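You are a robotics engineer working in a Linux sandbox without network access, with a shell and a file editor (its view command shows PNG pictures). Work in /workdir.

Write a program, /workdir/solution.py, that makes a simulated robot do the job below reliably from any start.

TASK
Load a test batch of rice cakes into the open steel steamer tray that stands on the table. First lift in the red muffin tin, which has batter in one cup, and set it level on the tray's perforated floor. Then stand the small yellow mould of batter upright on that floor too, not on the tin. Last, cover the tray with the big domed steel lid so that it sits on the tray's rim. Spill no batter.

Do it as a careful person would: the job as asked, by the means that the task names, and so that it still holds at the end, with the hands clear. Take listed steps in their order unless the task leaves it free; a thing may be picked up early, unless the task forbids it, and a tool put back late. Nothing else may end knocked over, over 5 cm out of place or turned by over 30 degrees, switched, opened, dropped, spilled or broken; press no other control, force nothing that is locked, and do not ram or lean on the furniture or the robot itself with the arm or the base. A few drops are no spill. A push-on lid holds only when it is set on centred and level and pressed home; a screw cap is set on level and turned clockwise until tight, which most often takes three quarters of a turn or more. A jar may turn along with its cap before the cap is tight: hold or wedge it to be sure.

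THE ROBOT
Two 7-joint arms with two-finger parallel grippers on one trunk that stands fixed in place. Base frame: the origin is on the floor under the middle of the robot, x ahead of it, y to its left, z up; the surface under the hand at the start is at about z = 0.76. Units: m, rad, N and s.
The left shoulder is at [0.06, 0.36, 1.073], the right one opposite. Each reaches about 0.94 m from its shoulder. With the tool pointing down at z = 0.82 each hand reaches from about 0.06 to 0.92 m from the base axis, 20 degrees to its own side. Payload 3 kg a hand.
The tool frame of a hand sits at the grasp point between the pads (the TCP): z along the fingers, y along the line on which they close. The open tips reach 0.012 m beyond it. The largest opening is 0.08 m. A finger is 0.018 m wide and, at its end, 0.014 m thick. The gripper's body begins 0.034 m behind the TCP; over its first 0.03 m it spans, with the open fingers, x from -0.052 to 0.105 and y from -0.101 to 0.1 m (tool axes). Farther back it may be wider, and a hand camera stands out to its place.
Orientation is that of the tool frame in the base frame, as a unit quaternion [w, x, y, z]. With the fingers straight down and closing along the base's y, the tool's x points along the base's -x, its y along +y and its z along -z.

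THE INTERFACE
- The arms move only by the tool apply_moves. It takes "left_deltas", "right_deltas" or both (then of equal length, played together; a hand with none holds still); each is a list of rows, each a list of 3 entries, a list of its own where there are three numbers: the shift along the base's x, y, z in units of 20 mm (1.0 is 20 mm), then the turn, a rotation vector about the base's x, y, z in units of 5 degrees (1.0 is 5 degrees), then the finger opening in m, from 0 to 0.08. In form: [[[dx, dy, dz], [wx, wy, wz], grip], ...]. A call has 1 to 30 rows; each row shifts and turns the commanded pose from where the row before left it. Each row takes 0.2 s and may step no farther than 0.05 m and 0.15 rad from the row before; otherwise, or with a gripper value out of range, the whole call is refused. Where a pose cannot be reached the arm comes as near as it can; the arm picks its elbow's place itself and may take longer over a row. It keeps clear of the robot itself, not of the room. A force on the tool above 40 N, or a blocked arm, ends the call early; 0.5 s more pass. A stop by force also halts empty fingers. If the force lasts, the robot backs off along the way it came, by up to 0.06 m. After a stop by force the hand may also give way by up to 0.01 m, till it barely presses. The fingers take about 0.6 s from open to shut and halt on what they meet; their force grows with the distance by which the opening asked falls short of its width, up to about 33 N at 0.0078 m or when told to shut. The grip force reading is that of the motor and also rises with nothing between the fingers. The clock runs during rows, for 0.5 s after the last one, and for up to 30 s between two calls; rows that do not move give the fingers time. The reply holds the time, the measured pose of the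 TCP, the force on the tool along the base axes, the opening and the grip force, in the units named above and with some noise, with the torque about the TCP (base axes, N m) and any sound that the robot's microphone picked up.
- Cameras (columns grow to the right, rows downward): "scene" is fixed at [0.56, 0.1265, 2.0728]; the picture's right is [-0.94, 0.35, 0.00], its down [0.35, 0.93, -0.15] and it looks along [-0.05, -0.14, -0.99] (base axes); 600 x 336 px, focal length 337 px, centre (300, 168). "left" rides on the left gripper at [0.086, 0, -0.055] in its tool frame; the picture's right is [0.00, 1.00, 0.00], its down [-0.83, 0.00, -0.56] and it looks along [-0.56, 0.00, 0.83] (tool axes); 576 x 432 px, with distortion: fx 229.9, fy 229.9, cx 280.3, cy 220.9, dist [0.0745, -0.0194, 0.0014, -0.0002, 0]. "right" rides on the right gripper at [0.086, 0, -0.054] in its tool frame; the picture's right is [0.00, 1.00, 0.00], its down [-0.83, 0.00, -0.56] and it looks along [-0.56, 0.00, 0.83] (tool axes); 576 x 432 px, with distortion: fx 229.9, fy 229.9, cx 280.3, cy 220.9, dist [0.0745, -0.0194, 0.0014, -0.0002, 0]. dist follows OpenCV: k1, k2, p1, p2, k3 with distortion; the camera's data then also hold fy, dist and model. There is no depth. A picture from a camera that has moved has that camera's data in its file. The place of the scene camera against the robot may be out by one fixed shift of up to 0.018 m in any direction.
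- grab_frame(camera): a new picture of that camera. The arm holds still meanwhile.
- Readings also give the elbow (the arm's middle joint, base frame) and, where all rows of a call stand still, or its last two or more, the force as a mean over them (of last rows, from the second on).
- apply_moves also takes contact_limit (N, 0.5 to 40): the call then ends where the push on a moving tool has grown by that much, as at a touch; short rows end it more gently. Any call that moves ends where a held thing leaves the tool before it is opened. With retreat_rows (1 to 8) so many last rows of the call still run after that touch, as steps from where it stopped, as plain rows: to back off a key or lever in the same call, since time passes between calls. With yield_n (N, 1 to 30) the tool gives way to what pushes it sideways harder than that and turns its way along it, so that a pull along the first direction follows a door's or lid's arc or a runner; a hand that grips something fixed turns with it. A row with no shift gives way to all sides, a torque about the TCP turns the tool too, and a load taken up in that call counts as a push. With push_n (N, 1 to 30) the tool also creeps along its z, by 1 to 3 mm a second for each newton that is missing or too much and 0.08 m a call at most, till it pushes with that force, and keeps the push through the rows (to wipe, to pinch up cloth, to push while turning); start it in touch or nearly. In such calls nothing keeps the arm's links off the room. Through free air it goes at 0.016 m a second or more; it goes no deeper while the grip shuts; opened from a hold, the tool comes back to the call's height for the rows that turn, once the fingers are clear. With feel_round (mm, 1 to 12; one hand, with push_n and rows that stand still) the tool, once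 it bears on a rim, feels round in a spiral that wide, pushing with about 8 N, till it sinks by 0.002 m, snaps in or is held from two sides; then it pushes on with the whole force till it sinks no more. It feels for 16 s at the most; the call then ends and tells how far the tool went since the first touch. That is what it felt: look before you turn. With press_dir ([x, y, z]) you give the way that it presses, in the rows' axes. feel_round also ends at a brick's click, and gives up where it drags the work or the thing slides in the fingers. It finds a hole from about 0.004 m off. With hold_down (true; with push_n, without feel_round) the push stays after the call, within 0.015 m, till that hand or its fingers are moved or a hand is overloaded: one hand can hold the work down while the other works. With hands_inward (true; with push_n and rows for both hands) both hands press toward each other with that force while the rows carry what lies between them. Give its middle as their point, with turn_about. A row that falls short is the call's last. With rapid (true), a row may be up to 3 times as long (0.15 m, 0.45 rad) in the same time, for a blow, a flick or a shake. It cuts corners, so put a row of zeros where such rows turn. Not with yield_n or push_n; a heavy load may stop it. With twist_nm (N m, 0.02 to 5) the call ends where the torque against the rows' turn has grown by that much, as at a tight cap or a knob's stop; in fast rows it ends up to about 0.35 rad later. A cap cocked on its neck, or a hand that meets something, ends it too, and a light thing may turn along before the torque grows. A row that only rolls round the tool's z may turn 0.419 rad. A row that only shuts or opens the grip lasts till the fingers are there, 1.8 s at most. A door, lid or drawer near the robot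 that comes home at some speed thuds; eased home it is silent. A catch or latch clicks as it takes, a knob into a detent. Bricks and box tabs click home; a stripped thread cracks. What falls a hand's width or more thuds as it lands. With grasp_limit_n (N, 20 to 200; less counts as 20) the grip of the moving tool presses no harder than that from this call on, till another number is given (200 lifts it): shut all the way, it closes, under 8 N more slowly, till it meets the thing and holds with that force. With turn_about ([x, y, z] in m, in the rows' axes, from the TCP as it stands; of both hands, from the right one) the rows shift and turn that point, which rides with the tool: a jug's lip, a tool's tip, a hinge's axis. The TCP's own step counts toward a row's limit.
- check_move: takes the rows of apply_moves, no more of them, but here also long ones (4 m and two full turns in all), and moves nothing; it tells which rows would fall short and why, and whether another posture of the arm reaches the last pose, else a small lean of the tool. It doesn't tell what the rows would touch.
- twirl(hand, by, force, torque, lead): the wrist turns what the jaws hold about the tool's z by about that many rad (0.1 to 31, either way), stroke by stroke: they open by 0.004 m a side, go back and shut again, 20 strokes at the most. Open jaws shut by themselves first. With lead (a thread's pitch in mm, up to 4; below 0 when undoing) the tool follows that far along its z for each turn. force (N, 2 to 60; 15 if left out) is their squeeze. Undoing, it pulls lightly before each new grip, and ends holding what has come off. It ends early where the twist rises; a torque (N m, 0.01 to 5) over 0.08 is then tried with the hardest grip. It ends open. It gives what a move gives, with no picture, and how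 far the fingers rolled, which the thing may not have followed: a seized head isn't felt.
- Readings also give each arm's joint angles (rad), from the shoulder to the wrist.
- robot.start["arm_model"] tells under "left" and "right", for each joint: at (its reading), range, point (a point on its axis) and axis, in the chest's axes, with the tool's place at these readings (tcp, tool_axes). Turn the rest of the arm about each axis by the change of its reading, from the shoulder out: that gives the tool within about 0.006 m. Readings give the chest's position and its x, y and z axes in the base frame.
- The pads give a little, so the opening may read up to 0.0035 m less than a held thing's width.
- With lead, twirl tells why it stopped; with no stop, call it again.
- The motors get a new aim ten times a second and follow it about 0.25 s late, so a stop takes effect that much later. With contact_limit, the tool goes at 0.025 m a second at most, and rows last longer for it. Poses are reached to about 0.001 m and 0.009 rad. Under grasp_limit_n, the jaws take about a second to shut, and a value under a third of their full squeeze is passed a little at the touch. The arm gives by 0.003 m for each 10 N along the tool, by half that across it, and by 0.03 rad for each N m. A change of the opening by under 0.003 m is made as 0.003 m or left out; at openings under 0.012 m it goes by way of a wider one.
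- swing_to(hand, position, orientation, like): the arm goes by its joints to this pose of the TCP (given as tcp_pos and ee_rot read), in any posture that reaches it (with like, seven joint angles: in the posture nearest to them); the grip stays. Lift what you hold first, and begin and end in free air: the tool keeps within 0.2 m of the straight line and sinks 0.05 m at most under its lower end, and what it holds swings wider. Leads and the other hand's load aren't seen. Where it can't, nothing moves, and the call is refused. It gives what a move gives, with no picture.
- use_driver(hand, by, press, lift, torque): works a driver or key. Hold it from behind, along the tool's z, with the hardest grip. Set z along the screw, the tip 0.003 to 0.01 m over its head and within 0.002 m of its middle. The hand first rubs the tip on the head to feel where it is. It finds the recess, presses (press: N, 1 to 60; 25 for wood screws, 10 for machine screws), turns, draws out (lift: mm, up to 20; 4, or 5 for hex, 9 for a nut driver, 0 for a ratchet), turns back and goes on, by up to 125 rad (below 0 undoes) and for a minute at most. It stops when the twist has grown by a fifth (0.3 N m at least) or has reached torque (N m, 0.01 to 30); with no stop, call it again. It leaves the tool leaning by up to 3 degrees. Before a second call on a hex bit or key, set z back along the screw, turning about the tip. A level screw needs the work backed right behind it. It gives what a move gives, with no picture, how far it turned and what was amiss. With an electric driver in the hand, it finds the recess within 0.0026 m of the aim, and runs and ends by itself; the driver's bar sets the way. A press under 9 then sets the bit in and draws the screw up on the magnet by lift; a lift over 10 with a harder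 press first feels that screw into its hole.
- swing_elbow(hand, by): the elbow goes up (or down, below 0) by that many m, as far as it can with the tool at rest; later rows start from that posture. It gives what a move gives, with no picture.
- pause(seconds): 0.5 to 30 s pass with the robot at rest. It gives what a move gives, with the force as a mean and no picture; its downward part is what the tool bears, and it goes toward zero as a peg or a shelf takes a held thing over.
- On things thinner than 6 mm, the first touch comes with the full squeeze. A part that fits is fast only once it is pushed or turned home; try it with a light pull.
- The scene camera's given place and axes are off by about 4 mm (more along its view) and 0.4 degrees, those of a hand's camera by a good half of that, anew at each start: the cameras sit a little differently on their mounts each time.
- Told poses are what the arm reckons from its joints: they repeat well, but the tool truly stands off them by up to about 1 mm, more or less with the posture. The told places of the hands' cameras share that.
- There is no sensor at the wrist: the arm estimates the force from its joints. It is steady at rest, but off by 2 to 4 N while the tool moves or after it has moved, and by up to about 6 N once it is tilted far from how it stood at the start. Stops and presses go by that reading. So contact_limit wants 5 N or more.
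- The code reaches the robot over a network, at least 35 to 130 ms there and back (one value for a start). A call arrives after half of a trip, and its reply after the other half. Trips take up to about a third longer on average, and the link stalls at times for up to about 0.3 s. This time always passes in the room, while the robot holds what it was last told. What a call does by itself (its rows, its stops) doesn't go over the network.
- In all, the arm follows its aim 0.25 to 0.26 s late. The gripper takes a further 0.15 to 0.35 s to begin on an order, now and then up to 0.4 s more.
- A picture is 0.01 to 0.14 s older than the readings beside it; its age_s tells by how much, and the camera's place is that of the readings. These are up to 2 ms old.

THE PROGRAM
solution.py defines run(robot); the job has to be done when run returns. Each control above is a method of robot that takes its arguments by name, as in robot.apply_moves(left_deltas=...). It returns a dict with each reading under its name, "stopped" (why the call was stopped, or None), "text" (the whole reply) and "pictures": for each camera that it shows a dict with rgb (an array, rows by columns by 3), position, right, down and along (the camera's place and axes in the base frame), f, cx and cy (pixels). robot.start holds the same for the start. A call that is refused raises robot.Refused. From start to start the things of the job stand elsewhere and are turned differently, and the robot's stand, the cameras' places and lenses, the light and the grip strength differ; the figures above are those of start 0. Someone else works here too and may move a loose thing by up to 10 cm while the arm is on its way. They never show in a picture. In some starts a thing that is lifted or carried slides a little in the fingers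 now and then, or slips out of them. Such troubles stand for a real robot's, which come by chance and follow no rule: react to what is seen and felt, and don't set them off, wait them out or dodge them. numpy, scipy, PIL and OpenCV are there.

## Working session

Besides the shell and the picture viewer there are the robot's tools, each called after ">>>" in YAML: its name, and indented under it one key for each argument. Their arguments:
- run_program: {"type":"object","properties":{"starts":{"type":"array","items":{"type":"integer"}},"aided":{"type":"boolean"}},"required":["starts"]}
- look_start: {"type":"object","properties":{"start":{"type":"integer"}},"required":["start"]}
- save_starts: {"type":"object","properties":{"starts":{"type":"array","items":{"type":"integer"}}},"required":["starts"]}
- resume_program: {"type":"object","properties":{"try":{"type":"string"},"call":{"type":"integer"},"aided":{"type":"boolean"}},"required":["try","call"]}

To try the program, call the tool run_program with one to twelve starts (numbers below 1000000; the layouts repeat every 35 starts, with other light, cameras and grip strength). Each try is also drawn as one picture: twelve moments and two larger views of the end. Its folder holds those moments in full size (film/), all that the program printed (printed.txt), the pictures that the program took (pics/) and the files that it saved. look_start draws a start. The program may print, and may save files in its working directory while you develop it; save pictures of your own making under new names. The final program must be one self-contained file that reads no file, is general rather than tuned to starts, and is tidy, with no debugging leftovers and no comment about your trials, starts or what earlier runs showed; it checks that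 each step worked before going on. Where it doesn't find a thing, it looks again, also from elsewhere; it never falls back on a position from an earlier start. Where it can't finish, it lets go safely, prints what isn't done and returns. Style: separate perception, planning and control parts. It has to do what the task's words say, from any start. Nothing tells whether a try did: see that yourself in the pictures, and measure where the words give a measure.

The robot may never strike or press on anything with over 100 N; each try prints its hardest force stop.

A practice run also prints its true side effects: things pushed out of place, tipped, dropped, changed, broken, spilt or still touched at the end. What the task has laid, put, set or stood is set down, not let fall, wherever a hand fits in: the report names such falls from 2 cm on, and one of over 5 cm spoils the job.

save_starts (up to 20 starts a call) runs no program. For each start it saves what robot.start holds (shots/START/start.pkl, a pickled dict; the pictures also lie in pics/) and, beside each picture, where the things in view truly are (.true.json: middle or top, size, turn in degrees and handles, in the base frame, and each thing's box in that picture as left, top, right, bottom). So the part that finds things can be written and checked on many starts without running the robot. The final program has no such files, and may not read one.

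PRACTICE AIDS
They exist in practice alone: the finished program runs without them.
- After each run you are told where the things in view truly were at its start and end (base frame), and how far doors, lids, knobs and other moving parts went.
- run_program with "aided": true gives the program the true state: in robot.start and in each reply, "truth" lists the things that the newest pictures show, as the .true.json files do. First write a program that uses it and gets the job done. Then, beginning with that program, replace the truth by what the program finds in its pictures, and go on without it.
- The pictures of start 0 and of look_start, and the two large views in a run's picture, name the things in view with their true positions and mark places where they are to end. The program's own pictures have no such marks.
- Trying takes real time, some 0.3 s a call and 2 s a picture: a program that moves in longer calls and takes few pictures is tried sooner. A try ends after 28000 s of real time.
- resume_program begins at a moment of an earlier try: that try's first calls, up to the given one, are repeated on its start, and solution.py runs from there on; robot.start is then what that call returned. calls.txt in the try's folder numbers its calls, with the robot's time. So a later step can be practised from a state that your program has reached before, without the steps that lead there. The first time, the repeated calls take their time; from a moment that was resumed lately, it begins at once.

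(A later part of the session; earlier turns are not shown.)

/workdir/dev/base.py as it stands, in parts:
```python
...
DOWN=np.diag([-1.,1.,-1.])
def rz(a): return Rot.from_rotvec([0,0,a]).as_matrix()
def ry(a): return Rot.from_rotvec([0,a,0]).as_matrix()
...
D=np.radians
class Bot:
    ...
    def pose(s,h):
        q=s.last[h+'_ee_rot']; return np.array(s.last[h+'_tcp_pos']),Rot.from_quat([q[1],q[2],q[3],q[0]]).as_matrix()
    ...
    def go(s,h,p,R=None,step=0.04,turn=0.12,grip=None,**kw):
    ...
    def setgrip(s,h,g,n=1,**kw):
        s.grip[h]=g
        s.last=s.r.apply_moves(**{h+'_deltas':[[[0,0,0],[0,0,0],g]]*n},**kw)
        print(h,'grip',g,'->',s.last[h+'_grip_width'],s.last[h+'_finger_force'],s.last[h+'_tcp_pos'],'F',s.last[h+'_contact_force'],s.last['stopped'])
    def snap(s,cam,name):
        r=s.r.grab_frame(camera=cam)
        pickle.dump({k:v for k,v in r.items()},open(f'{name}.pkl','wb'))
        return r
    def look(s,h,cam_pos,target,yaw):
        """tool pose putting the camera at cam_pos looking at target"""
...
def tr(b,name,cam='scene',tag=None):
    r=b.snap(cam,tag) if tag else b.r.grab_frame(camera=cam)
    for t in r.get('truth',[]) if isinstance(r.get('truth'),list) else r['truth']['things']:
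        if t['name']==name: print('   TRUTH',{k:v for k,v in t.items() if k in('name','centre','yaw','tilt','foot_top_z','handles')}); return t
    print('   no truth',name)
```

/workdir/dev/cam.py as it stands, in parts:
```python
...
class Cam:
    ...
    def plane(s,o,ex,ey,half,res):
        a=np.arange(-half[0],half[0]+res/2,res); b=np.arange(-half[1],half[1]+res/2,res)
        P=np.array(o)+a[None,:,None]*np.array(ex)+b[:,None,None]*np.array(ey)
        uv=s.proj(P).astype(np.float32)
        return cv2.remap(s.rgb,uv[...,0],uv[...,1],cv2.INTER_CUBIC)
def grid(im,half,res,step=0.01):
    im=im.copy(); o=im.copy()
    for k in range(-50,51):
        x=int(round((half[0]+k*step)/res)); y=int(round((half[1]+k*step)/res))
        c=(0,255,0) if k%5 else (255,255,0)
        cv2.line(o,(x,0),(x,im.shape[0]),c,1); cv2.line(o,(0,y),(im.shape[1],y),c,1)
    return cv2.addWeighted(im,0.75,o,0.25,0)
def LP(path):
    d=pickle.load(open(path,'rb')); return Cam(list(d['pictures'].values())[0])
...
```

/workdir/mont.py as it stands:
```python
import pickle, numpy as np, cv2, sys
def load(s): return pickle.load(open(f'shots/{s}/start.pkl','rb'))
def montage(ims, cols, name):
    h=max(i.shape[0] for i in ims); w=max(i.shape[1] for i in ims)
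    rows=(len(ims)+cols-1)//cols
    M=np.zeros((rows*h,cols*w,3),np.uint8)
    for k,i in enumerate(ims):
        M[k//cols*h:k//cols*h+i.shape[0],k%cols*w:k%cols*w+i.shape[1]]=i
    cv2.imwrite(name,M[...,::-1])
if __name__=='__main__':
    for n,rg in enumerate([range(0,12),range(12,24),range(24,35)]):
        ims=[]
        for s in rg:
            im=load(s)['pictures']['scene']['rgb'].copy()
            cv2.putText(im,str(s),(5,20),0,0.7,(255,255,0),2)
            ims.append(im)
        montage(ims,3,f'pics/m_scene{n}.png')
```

```bash
cd /workdir; sed -n '2,70p' runs/004_start0/printed.txt | grep -v -E '^(left_|chest|right_)' | cut -c1-200 | head -34; python3 - <<'E'
from mont import *
def L(n,c='right'): return pickle.load(open(f'runs/004_start0/{n}.pkl','rb'))['pictures'][c]['rgb']
montage([L(n) for n in ['t0','t2','t3','t4','m0','m1','m2','m3','m4']],3,'pics/a.png')
E
```

```text
left to [0.45 0.45 1.2 ] got [0.4511 0.4488 1.1997] rot err 0.0 F [-0.5, 0.8, 0.6] T [0.05, 0.06, -0.12] w 0.0799 0.0 q [-0.072, -0.504, -0.12, 2.239, -0.059, 1.405, -0.168] clk 2.8 []
right to [ 0.36 -0.28  0.86] got [ 0.3594 -0.28    0.8602] rot err 0.0073 F [-1.5, 1.7, -1.9] T [-0.12, -0.36, 0.29] w 0.0598 0.1 q [0.344, -0.218, -0.103, 3.007, -0.07, 0.356, -1.269] clk 6.2 []
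   TRUTH {'name': 'spare muffin tin', 'centre': [0.36, -0.28, 0.776], 'yaw': 0.0, 'tilt': 0, 'foot_top_z': [0.76, 0.792]}
right to [ 0.36 -0.28  0.81] got [ 0.3611 -0.2799  0.8097] rot err 0.0057 F [-1.6, 2.3, -1.0] T [-0.21, -0.27, -0.1] w 0.0598 0.1 q [0.372, 0.028, -0.106, 2.983, 0.016, 0.133, -1.316] clk 7.5 []
right to [ 0.36 -0.28  0.78] got [ 0.3599 -0.2793  0.7804] rot err 0.0057 F [-0.7, 1.0, -0.5] T [-0.23, -0.12, -0.01] w 0.0598 0.1 q [0.311, 0.171, -0.014, 2.957, 0.113, 0.014, -1.382] clk 9.3 []
right grip 0.0 -> 0.0289 33.2 [0.3597, -0.2801, 0.7804] F [-0.5, 1.0, -0.8] None
   TRUTH {'name': 'spare muffin tin', 'centre': [0.36, -0.28, 0.776], 'yaw': 0.0, 'tilt': 0, 'foot_top_z': [0.76, 0.792]}
right to [ 0.36 -0.28  0.82] got [ 0.3603 -0.2802  0.8199] rot err 0.0014 F [-3.0, 3.8, -5.2] T [-0.24, -0.28, 0.13] w 0.0289 33.2 q [0.374, -0.024, -0.119, 2.991, -0.021, 0.175, -1.299] clk 12.8 []
   TRUTH {'name': 'spare muffin tin', 'centre': [0.36, -0.28, 0.815], 'yaw': 0.0, 'tilt': 0, 'foot_top_z': [0.799, 0.831]}
clock: 18.5
   TRUTH {'name': 'spare muffin tin', 'centre': [0.36, -0.28, 0.815], 'yaw': 0.0, 'tilt': 0, 'foot_top_z': [0.799, 0.831]}
right to [ 0.36 -0.28  0.93] got [ 0.3602 -0.2794  0.9303] rot err 0.0045 F [0.1, 1.4, -6.9] T [0.02, 0.0, 0.11] w 0.0289 33.5 q [0.363, -0.501, -0.129, 2.979, -0.094, 0.658, -1.248] clk 20.4 []
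   TRUTH {'name': 'spare muffin tin', 'centre': [0.36, -0.28, 0.926], 'yaw': 0.0, 'tilt': 0, 'foot_top_z': [0.909, 0.943]}
right to [ 0.7226 -0.1363  0.93  ] got [ 0.7233 -0.1371  0.9308] rot err 0.0031 F [-0.2, 2.4, -4.9] T [-0.16, -0.16, -0.05] w 0.0289 33.1 q [0.405, 0.609, -0.099, 1.56, 0.066, 0.976, -0.061] clk 25.4 
   TRUTH {'name': 'spare muffin tin', 'centre': [0.724, -0.138, 0.926], 'yaw': -70.0, 'tilt': 0, 'foot_top_z': [0.91, 0.942]}
right to [ 0.7226 -0.1363  0.8   ] got [ 0.7223 -0.136   0.7996] rot err 0.0102 F [0.1, 0.9, -5.9] T [0.02, -0.16, 0.2] w 0.0289 33.2 q [0.389, 0.817, -0.073, 1.576, 0.079, 0.744, -0.068] clk 27.9 []
   TRUTH {'name': 'spare muffin tin', 'centre': [0.722, -0.136, 0.795], 'yaw': -70.0, 'tilt': 1, 'foot_top_z': [0.778, 0.812]}
STOPPED stopped in row 6 (right hand): the force on the tool changed by as much as was asked; the commanded pose now lies on the row's line, as far along as the tool got
right to [ 0.7226 -0.1363  0.779 ] got [ 0.7232 -0.1365  0.7838] rot err 0.0029 F [0.8, 1.2, -3.5] T [-0.17, -0.11, 0.17] w 0.0289 33.4 q [0.386, 0.855, -0.072, 1.548, 0.079, 0.745, -0.068] clk 30.0 [
   TRUTH {'name': 'spare muffin tin', 'centre': [0.723, -0.137, 0.779], 'yaw': -70.0, 'tilt': 0, 'foot_top_z': [0.763, 0.795]}
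right grip 0.055 -> 0.0547 0.1 [0.7222, -0.136, 0.7836] F [0.0, 0.5, -2.7] None
   TRUTH {'name': 'spare muffin tin', 'centre': [0.723, -0.137, 0.779], 'yaw': -70.0, 'tilt': 0, 'foot_top_z': [0.763, 0.795]}
right to [ 0.7226 -0.1363  0.98  ] got [ 0.7222 -0.1366  0.9796] rot err 0.0045 F [-1.2, 1.8, -2.5] T [0.03, -0.13, 0.01] w 0.0547 0.0 q [0.389, 0.55, -0.08, 1.525, 0.045, 1.072, -0.049] clk 33.7 []
   TRUTH {'name': 'spare muffin tin', 'centre': [0.723, -0.137, 0.779], 'yaw': -70.0, 'tilt': 0, 'foot_top_z': [0.763, 0.795]}
right to [ 0.3  -0.05  0.98] got [ 0.2993 -0.0504  0.9803] rot err 0.006 F [-1.0, 1.6, -2.3] T [-0.02, -0.24, -0.1] w 0.0799 0.0 q [0.731, -0.347, 0.187, 2.691, 0.098, 0.792, -0.209] clk 36.8 []
   TRUTH {'name': 'puto mould', 'centre': [0.265, 0.008, 0.775], 'yaw': -127.0, 'tilt': 0, 'foot_top_z': [0.76, 0.79]}
right to [0.265 0.008 0.83 ] got [0.2653 0.0092 0.83  ] rot err 0.0039 F [-0.2, -0.3, -1.8] T [0.03, -0.21, 0.11] w 0.0799 0.1 q [0.764, 0.162, 0.272, 2.649, -0.138, 0.34, 0.119] clk 38.5 []
   TRUTH {'name': 'puto mould', 'centre': [0.265, 0.008, 0.775], 'yaw': -127.0, 'tilt': 0, 'foot_top_z': [0.76, 0.79]}
right to [0.265 0.008 0.779] got [0.2655 0.0074 0.7787] rot err 0.0017 F [-1.0, 1.1, -2.0] T [-0.07, -0.15, 0.1] w 0.0799 0.0 q [0.834, 0.33, 0.169, 2.62, -0.276, 0.204, 0.22] clk 40.4 []
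right grip 0.0 -> 0.0534 19.2 [0.2659, 0.0074, 0.7788] F [-1.6, 1.8, -2.4] None
   TRUTH {'name': 'puto mould', 'centre': [0.266, 0.008, 0.775], 'yaw': -127.0, 'tilt': 0, 'foot_top_z': [0.76, 0.79]}
right to [0.265 0.008 0.82 ] got [0.2646 0.0081 0.82  ] rot err 0.0072 F [-0.3, 1.6, -2.7] T [-0.06, -0.12, -0.04] w 0.0534 18.8 q [0.761, 0.194, 0.269, 2.646, -0.168, 0.319, 0.133] clk 44.3 []
   TRUTH {'name': 'puto mould', 'centre': [0.265, 0.008, 0.816], 'yaw': -126.0, 'tilt': 0, 'foot_top_z': [0.801, 0.831]}
right to [0.265 0.008 0.92 ] got [0.2649 0.0087 0.9203] rot err 0.0072 F [0.5, 2.4, -4.7] T [-0.26, -0.14, 0.1] w 0.0534 18.5 q [0.735, -0.115, 0.337, 2.644, 0.077, 0.609, -0.037] clk 46.3 []
```

View /workdir/pics/a.png

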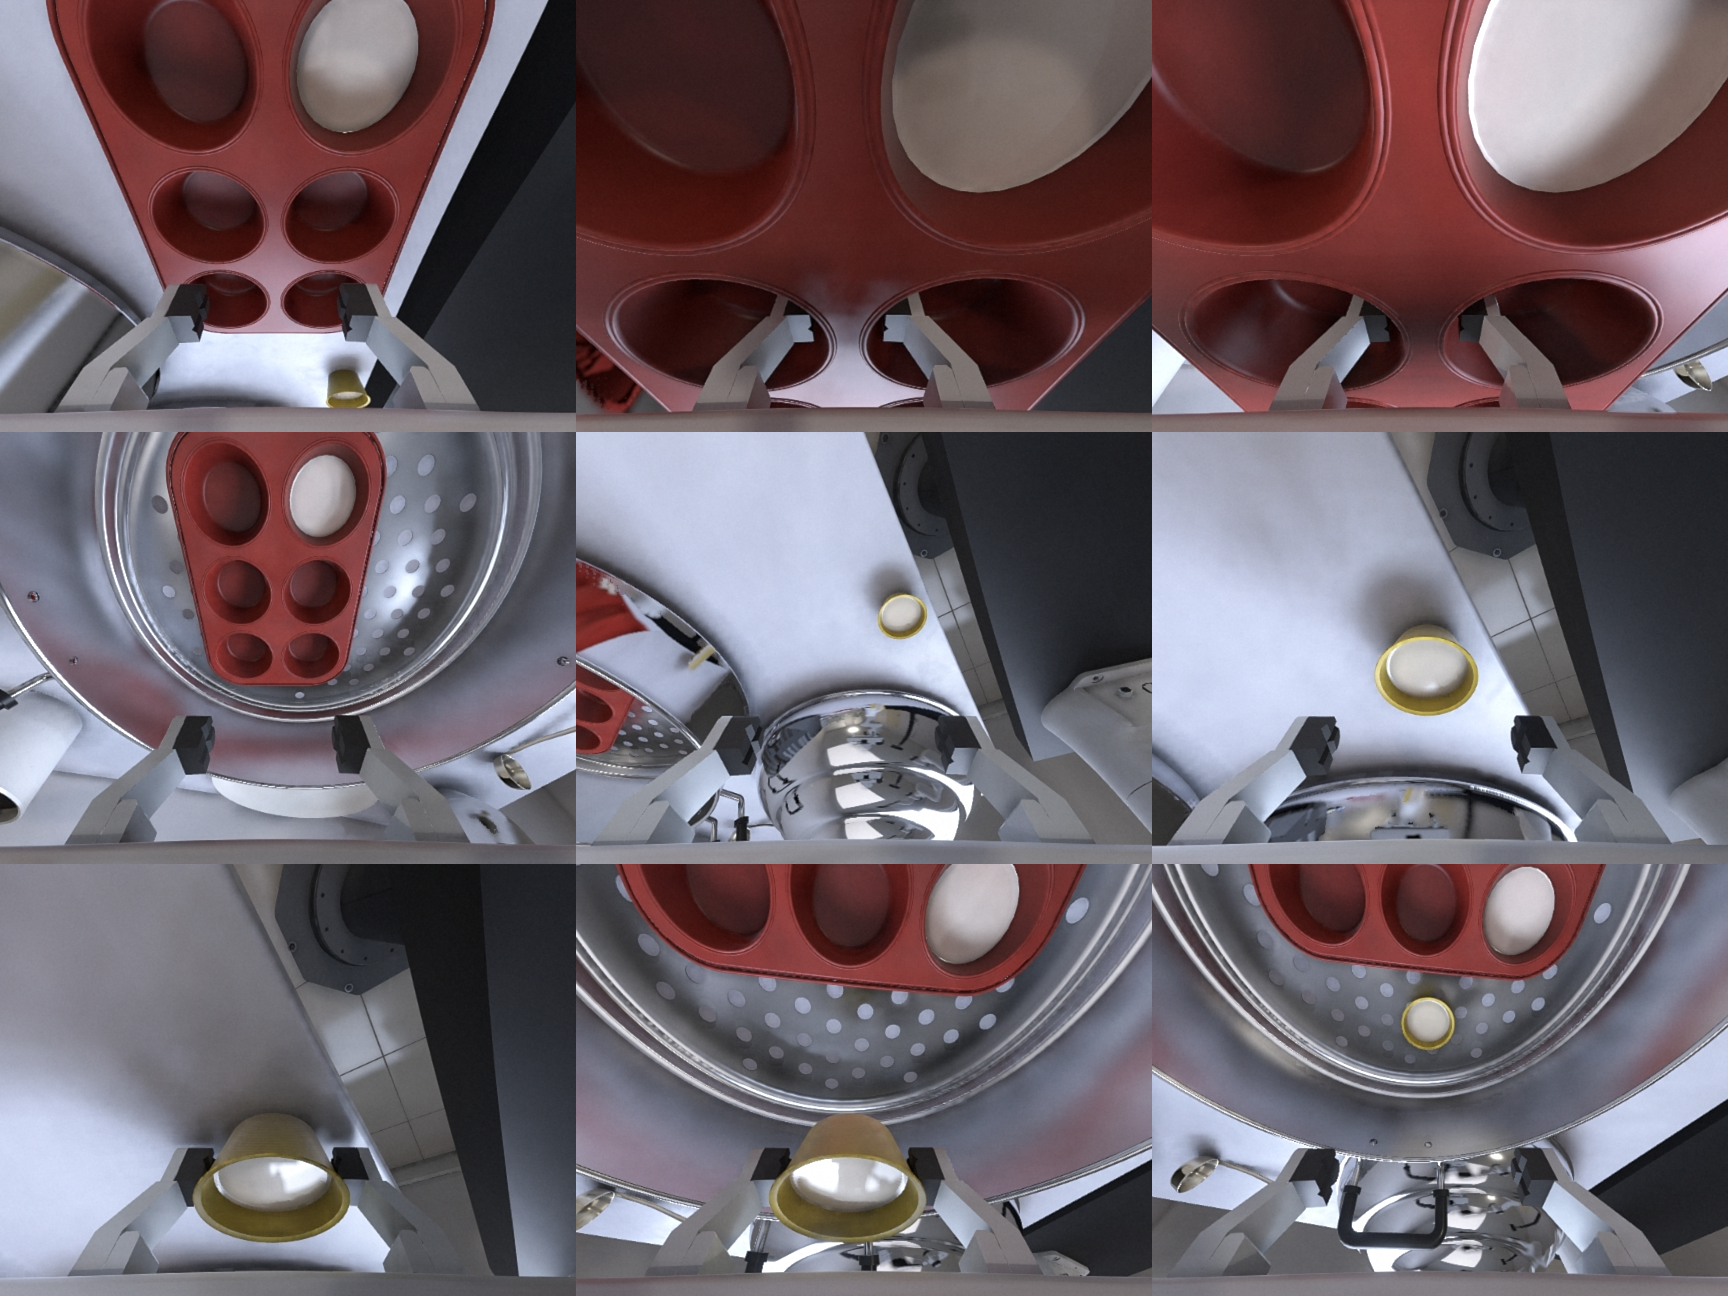

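```bash
cd /workdir; tail -3 runs/004_start0/calls.txt; cat > dev/e3.py <<'E'
def run(robot):
    b=Bot(robot)
    T=lambda a,t: rz(D(a))@ry(-D(t))@DOWN
    N='steamer lid'
    R=T(-90,40); h=np.array([0.47,0.3,0.978])
    b.go('left',h-0.1*R[:,2],R,grip=0.06); tr(b,N,'left','l0')
    b.go('left',h,R,step=0.01,contact_limit=8); tr(b,N,'left','l1')
    b.last=robot.pause(seconds=1); print(b.last['left_contact_force'],b.last['left_wrist_torque'])
    b.setgrip('left',0.0); tr(b,N,'left','l2')
    b.go('left',h+[0,0,0.02],R,step=0.005); tr(b,N,'left')
    b.last=robot.pause(seconds=3); print(b.last['left_contact_force'],b.last['left_wrist_torque']); tr(b,N,'left')
    b.go('left',h+[-0.045,0.065,0.02],R,step=0.015); tr(b,N,'left')
    b.go('left',h+[-0.045,0.065,0.21],R,step=0.02); tr(b,N,'left','l3')
    p,Q=b.look('right',np.array([0.33,-0.05,0.93]),[0.42,0.3,1.0],D(75))
    print(p)
    b.go('right',[0.35,-0.2,0.98],Q)
    b.go('right',p,Q); tr(b,N,'right','r0')
    b.go('right',[0.35,-0.3,1.0],Q)
    R=T(-35,40)
    b.go('left',[0.72,-0.1,1.188],R,step=0.02,turn=0.06); tr(b,N,'left','l4'); tr(b,N,'scene','s0')
    p,Q=b.look('right',np.array([0.36,-0.30,0.92]),[0.72,-0.1,0.88],D(30))
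    b.go('right',p,Q); tr(b,N,'right','r1')
    b.go('left',[0.72,-0.1,1.11],R,step=0.015); tr(b,N,'right','r2')
E
cat dev/base.py dev/e3.py > solution.py
```

```text
43 59.8 s apply_moves
44 59.8 s grab_frame
45 63.2 s apply_moves
```

>>> resume_program:
  try: "runs/004_start0"
  call: 45
  aided: true

```text
start 0: the program ran to its end; ended at 107 s after 26 calls; force stops 0; side effects: steamer lid is still touched; picture: runs/005_start0/film.png
truly, at the start (base frame, m): spare muffin tin middle [0.36, -0.28, 0.776], turned 0.0 degrees; upper steamer tray top [0.72, -0.1, 0.763], turned -70.0 degrees; puto mould middle [0.265, 0.008, 0.775], turned -127.0 degrees; steamer lid middle [0.47, 0.3, 0.874], turned -90.0 degrees; rim of the upper steamer tray top [0.72, -0.1, 0.866], turned -78.0 degrees; sauce ladle middle [0.82, 0.39, 0.79], turned -6.0 degrees; anthurium leaf middle [0.912, -0.454, 1.012], turned to 0.1 degrees (shut -25.0, open 35.0)
truly, at the end (base frame, m): steamer lid middle [0.722, -0.098, 1.006], turned -35.0 degrees; upper steamer tray middle [0.72, -0.1, 0.85], turned -70.0 degrees; anthurium leaf middle [1.021, -0.305, 0.998], turned to 0.0 degrees (shut -25.0, open 35.0); part-topped muffin tin middle [0.64, -0.552, 0.776], turned 127.0 degrees; anthurium leaf middle [0.912, -0.454, 1.012], turned to 0.1 degrees (shut -25.0, open 35.0); anthurium leaf middle [1.062, -0.337, 1.096], turned to 0.0 degrees (shut -25.0, open 35.0); anthurium flower middle [1.035, -0.378, 1.143], turned to -0.0 degrees (shut -25.0, open 35.0)
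truly, parts that move: anthurium leaf turns from -25 (shut) to 35 (open) degrees: 0.1 at the start, 0.1 to 0.1 on the way, 0.1 at the end; anthurium leaf turns from -25 (shut) to 35 (open) degrees: 0 at the start, 0 to 0 on the way, 0 at the end; anthurium leaf turns from -25 (shut) to 35 (open) degrees: 0.1 at the start, 0.1 to 0.1 on the way, 0.1 at the end; anthurium leaf turns from -25 (shut) to 35 (open) degrees: 0.1 at the start, 0.1 to 0.1 on the way, 0.1 at the end; anthurium leaf turns from -25 (shut) to 35 (open) degrees: 0 at the start, 0 to 0 on the way, 0 at the end; anthurium leaf turns from -25 (shut) to 35 (open) degrees: 0.1 at the start, 0.1 to 0.1 on the way, 0.1 at the end; anthurium flower turns from -25 (shut) to 35 (open) degrees: -0 at the start, -0 to -0 on the way, -0 at the end
 TRUTH {'name': 'steamer lid', 'centre': [0.425, 0.365, 0.893], 'yaw': -90.0, 'tilt': 0, 'foot_top_z': [0.779, 1.008], 'handles': [[0.425, 0.365, 0.998]]}
left to [0.425 0.365 1.188] got [0.4256 0.3651 1.1886] rot err 0.006 F [1.7, -0.3, -6.3] T [0.06, 0.02, -0.21] w 0.0133 33.1 q [0.4, -0.667, -0.59, 2.382, 0.346, 1.408, -1.721] clk 85.7 []
   TRUTH {'name': 'steamer lid', 'centre': [0.426, 0.364, 1.083], 'yaw': -90.0, 'tilt': 1, 'foot_top_z': [0.966, 1.201], 'handles': [[0.425, 0.364, 1.188]]}
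[0.35073883 0.03096541 0.98767585]
right to [ 0.35 -0.2   0.98] got [ 0.3627 -0.2154  0.9909] rot err 0.1799 F [-1.3, -0.3, -1.9] T [0.31, -0.51, -0.06] w 0.0799 0.0 q [-0.457, -0.754, 0.565, 3.033, 1.571, 1.267, -2.218] clk 89.4 []
right to [0.3507 0.031  0.9877] got [0.3496 0.0317 0.9877] rot err 0.0025 F [-3.4, -1.9, -1.5] T [0.37, -0.4, -0.19] w 0.0799 0.1 q [0.148, -0.234, 0.723, 2.688, 2.365, 0.723, -2.548] clk 91.8 []
   TRUTH {'name': 'steamer lid', 'centre': [0.427, 0.365, 1.084], 'yaw': -90.0, 'tilt': 1, 'foot_top_z': [0.967, 1.201], 'handles': [[0.425, 0.365, 1.188]]}
right to [ 0.35 -0.3   1.  ] got [ 0.3493 -0.2295  0.9968] rot err 0.003 F [-3.1, 0.9, -2.4] T [0.31, -0.35, -0.12] w 0.0799 0.1 q [1.421, -1.583, -1.316, 2.759, 2.267, -0.574, -3.653] clk 96.5 []
left to [ 0.72  -0.1    1.188] got [ 0.7186 -0.1     1.1883] rot err 0.0051 F [1.9, -3.8, -7.5] T [0.26, 0.13, 0.13] w 0.0133 33.0 q [0.771, 0.454, -0.202, 1.419, 0.141, 0.578, -0.075] clk 102.9 []
   TRUTH {'name': 'steamer lid', 'centre': [0.721, -0.1, 1.083], 'yaw': -35.0, 'tilt': 1, 'foot_top_z': [0.964, 1.202], 'handles': [[0.719, -0.1, 1.188]]}
   TRUTH {'name': 'steamer lid', 'centre': [0.721, -0.1, 1.083], 'yaw': -35.0, 'tilt': 1, 'foot_top_z': [0.964, 1.202], 'handles': [[0.719, -0.1, 1.187]]}
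right to [ 0.4443 -0.2531  0.9515] got [ 0.4444 -0.2532  0.9514] rot err 0.0045 F [-1.3, -0.8, -0.8] T [0.34, -0.51, 0.31] w 0.0799 0.0 q [0.827, -0.333, -0.59, 2.74, 2.752, 0.175, -3.053] clk 105.3 []
   TRUTH {'name': 'steamer lid', 'centre': [0.721, -0.099, 1.083], 'yaw': -35.0, 'tilt': 1, 'foot_top_z': [0.964, 1.202], 'handles': [[0.719, -0.1, 1.187]]}
left to [ 0.72 -0.1   1.11] got [ 0.7208 -0.0993  1.1106] rot err 0.0111 F [2.1, -2.3, -6.9] T [0.22, 0.1, 0.05] w 0.0133 32.4 q [0.756, 0.51, -0.175, 1.524, 0.157, 0.428, -0.094] clk 107.3 []
   TRUTH {'name': 'steamer lid', 'centre': [0.722, -0.098, 1.006], 'yaw': -35.0, 'tilt': 1, 'foot_top_z': [0.888, 1.124], 'handles': [[0.721, -0.1, 1.11]]}
```

```bash
cd /workdir; cut -c1-200 runs/005_start0/printed.txt | head -14; tail -2 runs/005_start0/calls.txt; python3 - <<'E'
from mont import *
def L(n): return list(pickle.load(open(f'runs/005_start0/{n}.pkl','rb'))['pictures'].values())[0]['rgb']
montage([L(n) for n in ['l0','l1','l2','l3','r0','l4','s0','r1','r2']],3,'pics/a.png')
E
```

```text
left to [0.47   0.3643 1.0546] got [0.4693 0.3655 1.0546] rot err 0.0058 F [2.4, -3.7, -1.7] T [0.22, 0.12, -0.18] w 0.0598 0.1 q [0.534, -0.417, -0.77, 2.501, 0.45, 1.117, -1.977] clk 67.6 []
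   TRUTH {'name': 'steamer lid', 'centre': [0.47, 0.3, 0.874], 'yaw': -90.0, 'tilt': 0, 'foot_top_z': [0.76, 0.987], 'handles': [[0.47, 0.3, 0.978]]}
left to [0.47  0.3   0.978] got [0.47   0.3001 0.9782] rot err 0.0063 F [-0.3, -1.8, 1.0] T [0.35, 0.05, 0.14] w 0.0598 0.1 q [0.679, -0.265, -0.761, 2.608, 0.674, 0.904, -2.107] clk 72.4 []
   TRUTH {'name': 'steamer lid', 'centre': [0.47, 0.3, 0.874], 'yaw': -90.0, 'tilt': 0, 'foot_top_z': [0.76, 0.987], 'handles': [[0.47, 0.3, 0.978]]}
[0.1, -1.6, 0.3] [0.24, 0.04, 0.15]
left grip 0.0 -> 0.0133 32.7 [0.47, 0.3004, 0.9782] F [-0.4, -1.4, 0.2] None
   TRUTH {'name': 'steamer lid', 'centre': [0.47, 0.3, 0.874], 'yaw': -90.0, 'tilt': 0, 'foot_top_z': [0.76, 0.987], 'handles': [[0.47, 0.3, 0.978]]}
left to [0.47  0.3   0.998] got [0.4706 0.2999 0.9975] rot err 0.0074 F [-0.2, -2.5, -9.0] T [0.06, -0.07, -0.27] w 0.0133 33.1 q [0.653, -0.314, -0.738, 2.599, 0.632, 0.929, -2.047] clk 77.3 []
   TRUTH {'name': 'steamer lid', 'centre': [0.471, 0.299, 0.893], 'yaw': -90.0, 'tilt': 1, 'foot_top_z': [0.777, 1.009], 'handles': [[0.471, 0.299, 0.997]]}
[-0.2, -2.5, -9.1] [0.1, -0.05, -0.27]
   TRUTH {'name': 'steamer lid', 'centre': [0.471, 0.298, 0.893], 'yaw': -90.0, 'tilt': 0, 'foot_top_z': [0.777, 1.009], 'handles': [[0.471, 0.299, 0.997]]}
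left to [0.425 0.365 0.998] got [0.425  0.3654 0.9976] rot err 0.004 F [2.4, -4.1, -6.8] T [0.34, 0.13, -0.22] w 0.0133 33.0 q [0.476, -0.459, -0.768, 2.686, 0.436, 1.005, -2.058] clk 82.9 []
   TRUTH {'name': 'steamer lid', 'centre': [0.425, 0.365, 0.893], 'yaw': -90.0, 'tilt': 0, 'foot_top_z': [0.779, 1.008], 'handles': [[0.425, 0.365, 0.998]]}
left to [0.425 0.365 1.188] got [0.4256 0.3651 1.1886] rot err 0.006 F [1.7, -0.3, -6.3] T [0.06, 0.02, -0.21] w 0.0133 33.1 q [0.4, -0.667, -0.59, 2.382, 0.346, 1.408, -1.721] clk 85.7 []
70 107.3 s apply_moves
71 107.4 s grab_frame
```

View /workdir/pics/a.png

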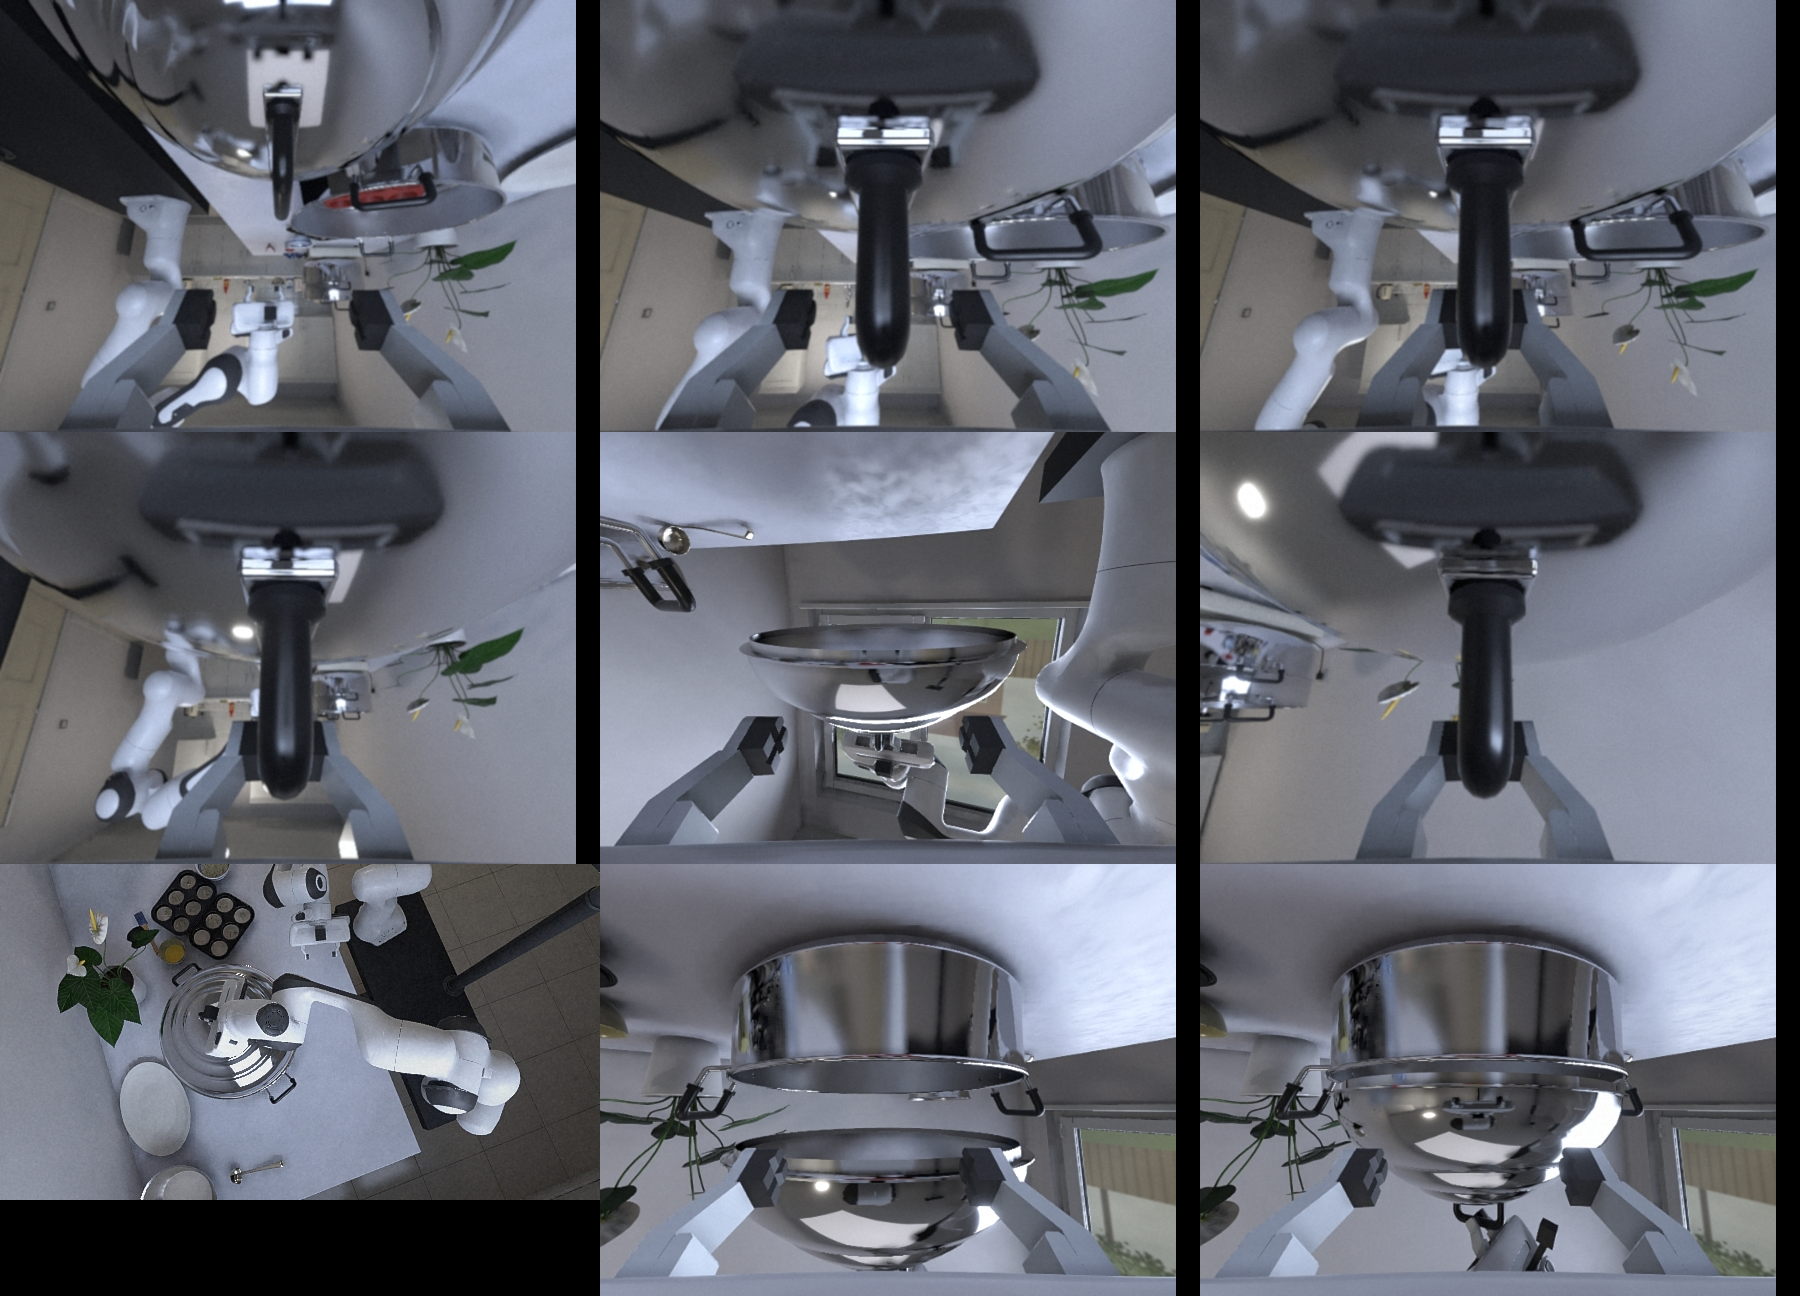

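```bash
cd /workdir; cat > dev/e4.py <<'E'
def run(robot):
    b=Bot(robot)
    T=lambda a,t: rz(D(a))@ry(-D(t))@DOWN
    N='steamer lid'
    R=T(-35,40)
    def tt():
        r=robot.grab_frame(camera='right')
        for t in r['truth']:
            if t['name'] in(N,'upper steamer tray') and 'centre' in t: print('     ',t['name'],t['centre'],t['tilt'],t.get('handles')[0],t['foot_top_z'])
    for k,(dx,dy) in enumerate([(0,0),(0.004,0),(0.008,0),(0,-0.007),(-0.012,0),(0,0.012),(0,0)]):
        print('offset',dx,dy)
        b.go('left',[0.72+dx,-0.1+dy,1.10],R,step=0.01); tt()
        b.go('left',[0.72+dx,-0.1+dy,1.055],R,step=0.003,contact_limit=9); tt()
        if k in(0,4): b.snap('right',f'r{k}'); b.snap('left',f'l{k}')
        p,_=b.pose('left')
        if k<6: b.go('left',[p[0],p[1],1.10],R,step=0.01)
    b.setgrip('left',0.06); tt()
    b.go('left',p-0.1*R[:,2],R,step=0.02); tt(); b.snap('right','rend'); b.snap('left','lend')
E
cat dev/base.py dev/e4.py > solution.py
```

```text
(no output)
```

>>> resume_program:
  try: "runs/005_start0"
  call: 71
  aided: true

```text
start 0: the program ran to its end; ended at 139 s after 44 calls; force stops 0; side effects: none; picture: runs/006_start0/film.png
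truly, at the start (base frame, m): spare muffin tin middle [0.36, -0.28, 0.776], turned 0.0 degrees; upper steamer tray top [0.72, -0.1, 0.763], turned -70.0 degrees; puto mould middle [0.265, 0.008, 0.775], turned -127.0 degrees; steamer lid middle [0.47, 0.3, 0.874], turned -90.0 degrees; rim of the upper steamer tray top [0.72, -0.1, 0.866], turned -78.0 degrees; sauce ladle middle [0.82, 0.39, 0.79], turned -6.0 degrees; anthurium leaf middle [0.912, -0.454, 1.012], turned to 0.1 degrees (shut -25.0, open 35.0)
truly, at the end (base frame, m): steamer lid middle [0.72, -0.104, 0.989], turned -35.0 degrees; upper steamer tray middle [0.72, -0.1, 0.85], turned -70.0 degrees; part-topped muffin tin middle [0.64, -0.552, 0.776], turned 127.0 degrees
truly, parts that move: anthurium leaf turns from -25 (shut) to 35 (open) degrees: 0.1 at the start, 0.1 to 0.1 on the way, 0.1 at the end; anthurium leaf turns from -25 (shut) to 35 (open) degrees: 0 at the start, 0 to 0 on the way, 0 at the end; anthurium flower turns from -25 (shut) to 35 (open) degrees: -0 at the start, -0 to -0 on the way, -0 at the end; anthurium leaf turns from -25 (shut) to 35 (open) degrees: 0 at the start, 0 to 0 on the way, 0 at the end; anthurium leaf turns from -25 (shut) to 35 (open) degrees: 0.1 at the start, 0.1 to 0.1 on the way, 0.1 at the end; anthurium leaf turns from -25 (shut) to 35 (open) degrees: 0.1 at the start, 0.1 to 0.1 on the way, 0.1 at the end
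29 F [1.6, -2.2, -8.1] T [0.01, 0.09, 0.07] w 0.0133 33.5 q [0.714, 0.489, -0.133, 1.583, 0.157, 0.38, -0.119] clk 130.4 []
      steamer lid [0.721, -0.091, 0.995] 2 [0.72, -0.088, 1.099] [0.871, 1.118]
      upper steamer tray [0.72, -0.1, 0.85] 0 [0.815, -0.362, 0.93] [0.76, 0.94]
STOPPED stopped in row 5 (left hand): the force on the tool changed by as much as was asked; the commanded pose now lies on the row's line, as far along as the tool got
left to [ 0.72  -0.088  1.055] got [ 0.7193 -0.0894  1.0936] rot err 0.0066 F [1.3, -4.4, -5.4] T [0.14, 0.12, 0.16] w 0.0133 33.2 q [0.71, 0.497, -0.127, 1.585, 0.159, 0.37, -0.124] clk 132.2 []
      steamer lid [0.72, -0.092, 0.988] 1 [0.72, -0.09, 1.093] [0.868, 1.108]
      upper steamer tray [0.72, -0.1, 0.85] 0 [0.815, -0.362, 0.93] [0.76, 0.94]
left to [ 0.7193 -0.0894  1.1   ] got [ 0.7208 -0.087   1.0995] rot err 0.0065 F [1.0, -2.0, -9.0] T [0.05, 0.01, 0.04] w 0.0133 33.3 q [0.714, 0.49, -0.136, 1.585, 0.154, 0.372, -0.112] clk 133.1 []
offset 0 0
left to [ 0.72 -0.1   1.1 ] got [ 0.7196 -0.1003  1.1002] rot err 0.0068 F [1.7, -3.0, -7.3] T [0.2, 0.22, 0.17] w 0.0133 32.6 q [0.724, 0.513, -0.134, 1.546, 0.148, 0.389, -0.096] clk 134.1 []
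      steamer lid [0.72, -0.104, 0.994] 2 [0.72, -0.101, 1.098] [0.87, 1.118]
      upper steamer tray [0.72, -0.1, 0.85] 0 [0.815, -0.362, 0.93] [0.76, 0.94]
STOPPED stopped in row 6 (left hand): the force on the tool changed by as much as was asked; the commanded pose now lies on the row's line, as far along as the tool got
left to [ 0.72  -0.1    1.055] got [ 0.7194 -0.1004  1.0949] rot err 0.0046 F [3.4, -4.5, -5.4] T [0.22, 0.12, 0.21] w 0.0133 33.0 q [0.723, 0.517, -0.129, 1.557, 0.148, 0.374, -0.098] clk 136.0 []
      steamer lid [0.719, -0.104, 0.989] 2 [0.72, -0.101, 1.094] [0.865, 1.114]
      upper steamer tray [0.72, -0.1, 0.85] 0 [0.815, -0.362, 0.93] [0.76, 0.94]
left grip 0.06 -> 0.0595 0.0 [0.7193, -0.1005, 1.0954] F [2.4, -2.5, 1.0] None
      steamer lid [0.72, -0.104, 0.989] 2 [0.72, -0.101, 1.094] [0.865, 1.114]
      upper steamer tray [0.72, -0.1, 0.85] 0 [0.815, -0.362, 0.93] [0.76, 0.94]
left to [ 0.6667 -0.0635  1.1715] got [ 0.666  -0.064   1.1706] rot err 0.0029 F [2.4, -1.6, -0.2] T [0.19, 0.25, 0.01] w 0.0595 0.1 q [0.759, 0.246, -0.159, 1.763, 0.086, 0.436, -0.058] clk 139.1 []
      steamer lid [0.72, -0.104, 0.989] 2 [0.72, -0.101, 1.094] [0.865, 1.114]
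      upper steamer tray [0.72, -0.1, 0.85] 0 [0.815, -0.362, 0.93] [0.76, 0.94]
```

```bash
cd /workdir; sed -e 's/ q \[.*//' -e 's/rot err [0-9.]*//' runs/006_start0/printed.txt | cut -c1-150 | grep -v 'upper steamer tray \[0.72, -0.1, 0.85\]'
```

```text
offset 0 0
left to [ 0.72 -0.1   1.1 ] got [ 0.72   -0.0995  1.0994]  F [2.8, -3.8, -5.3] T [0.36, 0.34, 0.26] w 0.0133 32.8
      steamer lid [0.721, -0.099, 0.995] 1 [0.72, -0.1, 1.099] [0.877, 1.112]
STOPPED stopped in row 7 (left hand): the force on the tool changed by as much as was asked; the commanded pose now lies on the row's line, as far alo
left to [ 0.72  -0.1    1.055] got [ 0.7192 -0.099   1.0884]  F [3.0, -3.4, -4.8] T [0.26, 0.18, 0.16] w 0.0133 33.5
      steamer lid [0.719, -0.1, 0.984] 0 [0.719, -0.1, 1.088] [0.87, 1.097]
left to [ 0.7192 -0.099   1.1   ] got [ 0.7201 -0.0988  1.0999]  F [1.8, -2.9, -6.0] T [0.21, 0.13, -0.12] w 0.0133 32.9
offset 0.004 0
left to [ 0.724 -0.1    1.1  ] got [ 0.724  -0.1008  1.0991]  F [1.2, -4.0, -6.3] T [0.16, 0.15, 0.17] w 0.0133 33.0
      steamer lid [0.724, -0.101, 0.994] 0 [0.724, -0.101, 1.099] [0.881, 1.108]
STOPPED stopped in row 8 (left hand): the force on the tool changed by as much as was asked; the commanded pose now lies on the row's line, as far alo
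left to [ 0.724 -0.1    1.055] got [ 0.7234 -0.1003  1.0884]  F [1.1, -4.0, -5.8] T [0.23, -0.17, 0.33] w 0.0133 33.1
      steamer lid [0.724, -0.101, 0.984] 0 [0.724, -0.101, 1.088] [0.87, 1.097]
left to [ 0.7234 -0.1003  1.1   ] got [ 0.7241 -0.1003  1.0995]  F [0.4, -3.5, -8.2] T [0.06, -0.14, -0.04] w 0.0133 33.2
offset 0.008 0
left to [ 0.728 -0.1    1.1  ] got [ 0.7274 -0.1001  1.1   ]  F [2.0, -4.4, -7.9] T [0.19, 0.12, 0.14] w 0.0133 33.0
      steamer lid [0.727, -0.101, 0.995] 1 [0.727, -0.101, 1.1] [0.879, 1.112]
STOPPED stopped in row 7 (left hand): the force on the tool changed by as much as was asked; the commanded pose now lies on the row's line, as far alo
left to [ 0.728 -0.1    1.055] got [ 0.726  -0.1003  1.0884]  F [1.1, -5.3, -3.8] T [0.29, 0.32, 0.21] w 0.0133 32.9
      steamer lid [0.726, -0.101, 0.984] 0 [0.726, -0.101, 1.088] [0.87, 1.097]
left to [ 0.726  -0.1003  1.1   ] got [ 0.7277 -0.0998  1.0999]  F [2.5, -3.2, -6.1] T [0.28, 0.38, 0.01] w 0.0133 32.9
offset 0 -0.007
left to [ 0.72  -0.107  1.1  ] got [ 0.7195 -0.1072  1.0997]  F [3.2, -3.0, -4.8] T [0.63, 0.38, 0.16] w 0.0133 32.9
      steamer lid [0.719, -0.107, 0.994] 1 [0.72, -0.108, 1.099] [0.878, 1.111]
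STOPPED stopped in row 8 (left hand): the force on the tool changed by as much as was asked; the commanded pose now lies on the row's line, as far alo
left to [ 0.72  -0.107  1.055] got [ 0.7199 -0.1058  1.0886]  F [3.2, -2.5, -4.8] T [0.4, 0.21, 0.37] w 0.0133 32.9
      steamer lid [0.72, -0.106, 0.984] 0 [0.72, -0.106, 1.088] [0.87, 1.097]
left to [ 0.7199 -0.1058  1.1   ] got [ 0.7201 -0.1076  1.0993]  F [1.4, -2.7, -7.7] T [0.24, 0.08, 0.06] w 0.0133 33.1
offset -0.012 0
left to [ 0.708 -0.1    1.1  ] got [ 0.7075 -0.1     1.1002]  F [1.1, -3.2, -7.4] T [0.41, -0.11, 0.26] w 0.0136 33.4
      steamer lid [0.711, -0.1, 0.995] 2 [0.708, -0.1, 1.099] [0.872, 1.118]
STOPPED stopped in row 6 (left hand): the force on the tool changed by as much as was asked; the commanded pose now lies on the row's line, as far alo
left to [ 0.708 -0.1    1.055] got [ 0.7095 -0.0986  1.0933]  F [4.1, -3.3, -5.6] T [0.29, 0.01, 0.03] w 0.0133 33.0
      steamer lid [0.712, -0.099, 0.988] 1 [0.71, -0.099, 1.093] [0.868, 1.108]
left to [ 0.7095 -0.0986  1.1   ] got [ 0.7078 -0.1002  1.0988]  F [1.5, -2.4, -7.5] T [0.29, 0.21, -0.09] w 0.0133 32.7
offset 0 0.012
left to [ 0.72  -0.088  1.1  ] got [ 0.7198 -0.0877  1.1002]  F [1.6, -2.2, -8.1] T [0.01, 0.09, 0.07] w 0.0133 33.5
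      steamer lid [0.721, -0.091, 0.995] 2 [0.72, -0.088, 1.099] [0.871, 1.118]
STOPPED stopped in row 5 (left hand): the force on the tool changed by as much as was asked; the commanded pose now lies on the row's line, as far alo
left to [ 0.72  -0.088  1.055] got [ 0.7193 -0.0894  1.0936]  F [1.3, -4.4, -5.4] T [0.14, 0.12, 0.16] w 0.0133 33.2
      steamer lid [0.72, -0.092, 0.988] 1 [0.72, -0.09, 1.093] [0.868, 1.108]
left to [ 0.7193 -0.0894  1.1   ] got [ 0.7208 -0.087   1.0995]  F [1.0, -2.0, -9.0] T [0.05, 0.01, 0.04] w 0.0133 33.3
offset 0 0
left to [ 0.72 -0.1   1.1 ] got [ 0.7196 -0.1003  1.1002]  F [1.7, -3.0, -7.3] T [0.2, 0.22, 0.17] w 0.0133 32.6
      steamer lid [0.72, -0.104, 0.994] 2 [0.72, -0.101, 1.098] [0.87, 1.118]
STOPPED stopped in row 6 (left hand): the force on the tool changed by as much as was asked; the commanded pose now lies on the row's line, as far alo
left to [ 0.72  -0.1    1.055] got [ 0.7194 -0.1004  1.0949]  F [3.4, -4.5, -5.4] T [0.22, 0.12, 0.21] w 0.0133 33.0
      steamer lid [0.719, -0.104, 0.989] 2 [0.72, -0.101, 1.094] [0.865, 1.114]
left grip 0.06 -> 0.0595 0.0 [0.7193, -0.1005, 1.0954] F [2.4, -2.5, 1.0] None
      steamer lid [0.72, -0.104, 0.989] 2 [0.72, -0.101, 1.094] [0.865, 1.114]
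left to [ 0.6667 -0.0635  1.1715] got [ 0.666  -0.064   1.1706]  F [2.4, -1.6, -0.2] T [0.19, 0.25, 0.01] w 0.0595 0.1
      steamer lid [0.72, -0.104, 0.989] 2 [0.72, -0.101, 1.094] [0.865, 1.114]
```

```bash
cd /workdir; python3 - <<'E'
import sys; sys.path.insert(0,'/workdir/dev'); sys.path.insert(0,'/workdir')
from cam import *; from mont import montage
ims=[]
h=(0.31,0.06);res=0.0004
for n in ['005_start0/r2','006_start0/r0','006_start0/r4','006_start0/rend']:
    c=LP('runs/'+n+'.pkl'); d=np.array([0.72,-0.1,0])-c.pos; d[2]=0; d/=np.linalg.norm(d); ex=np.array([d[1],-d[0],0])
    ims.append(grid(c.plane(np.array([0.72,-0.1,0.88])-0.12*d,ex,[0,0,-1],h,res),h,res))
montage(ims,1,'/workdir/pics/a.png')
print(c.pos)
E
```

```text
[ 0.3597 -0.3     0.9199]
```

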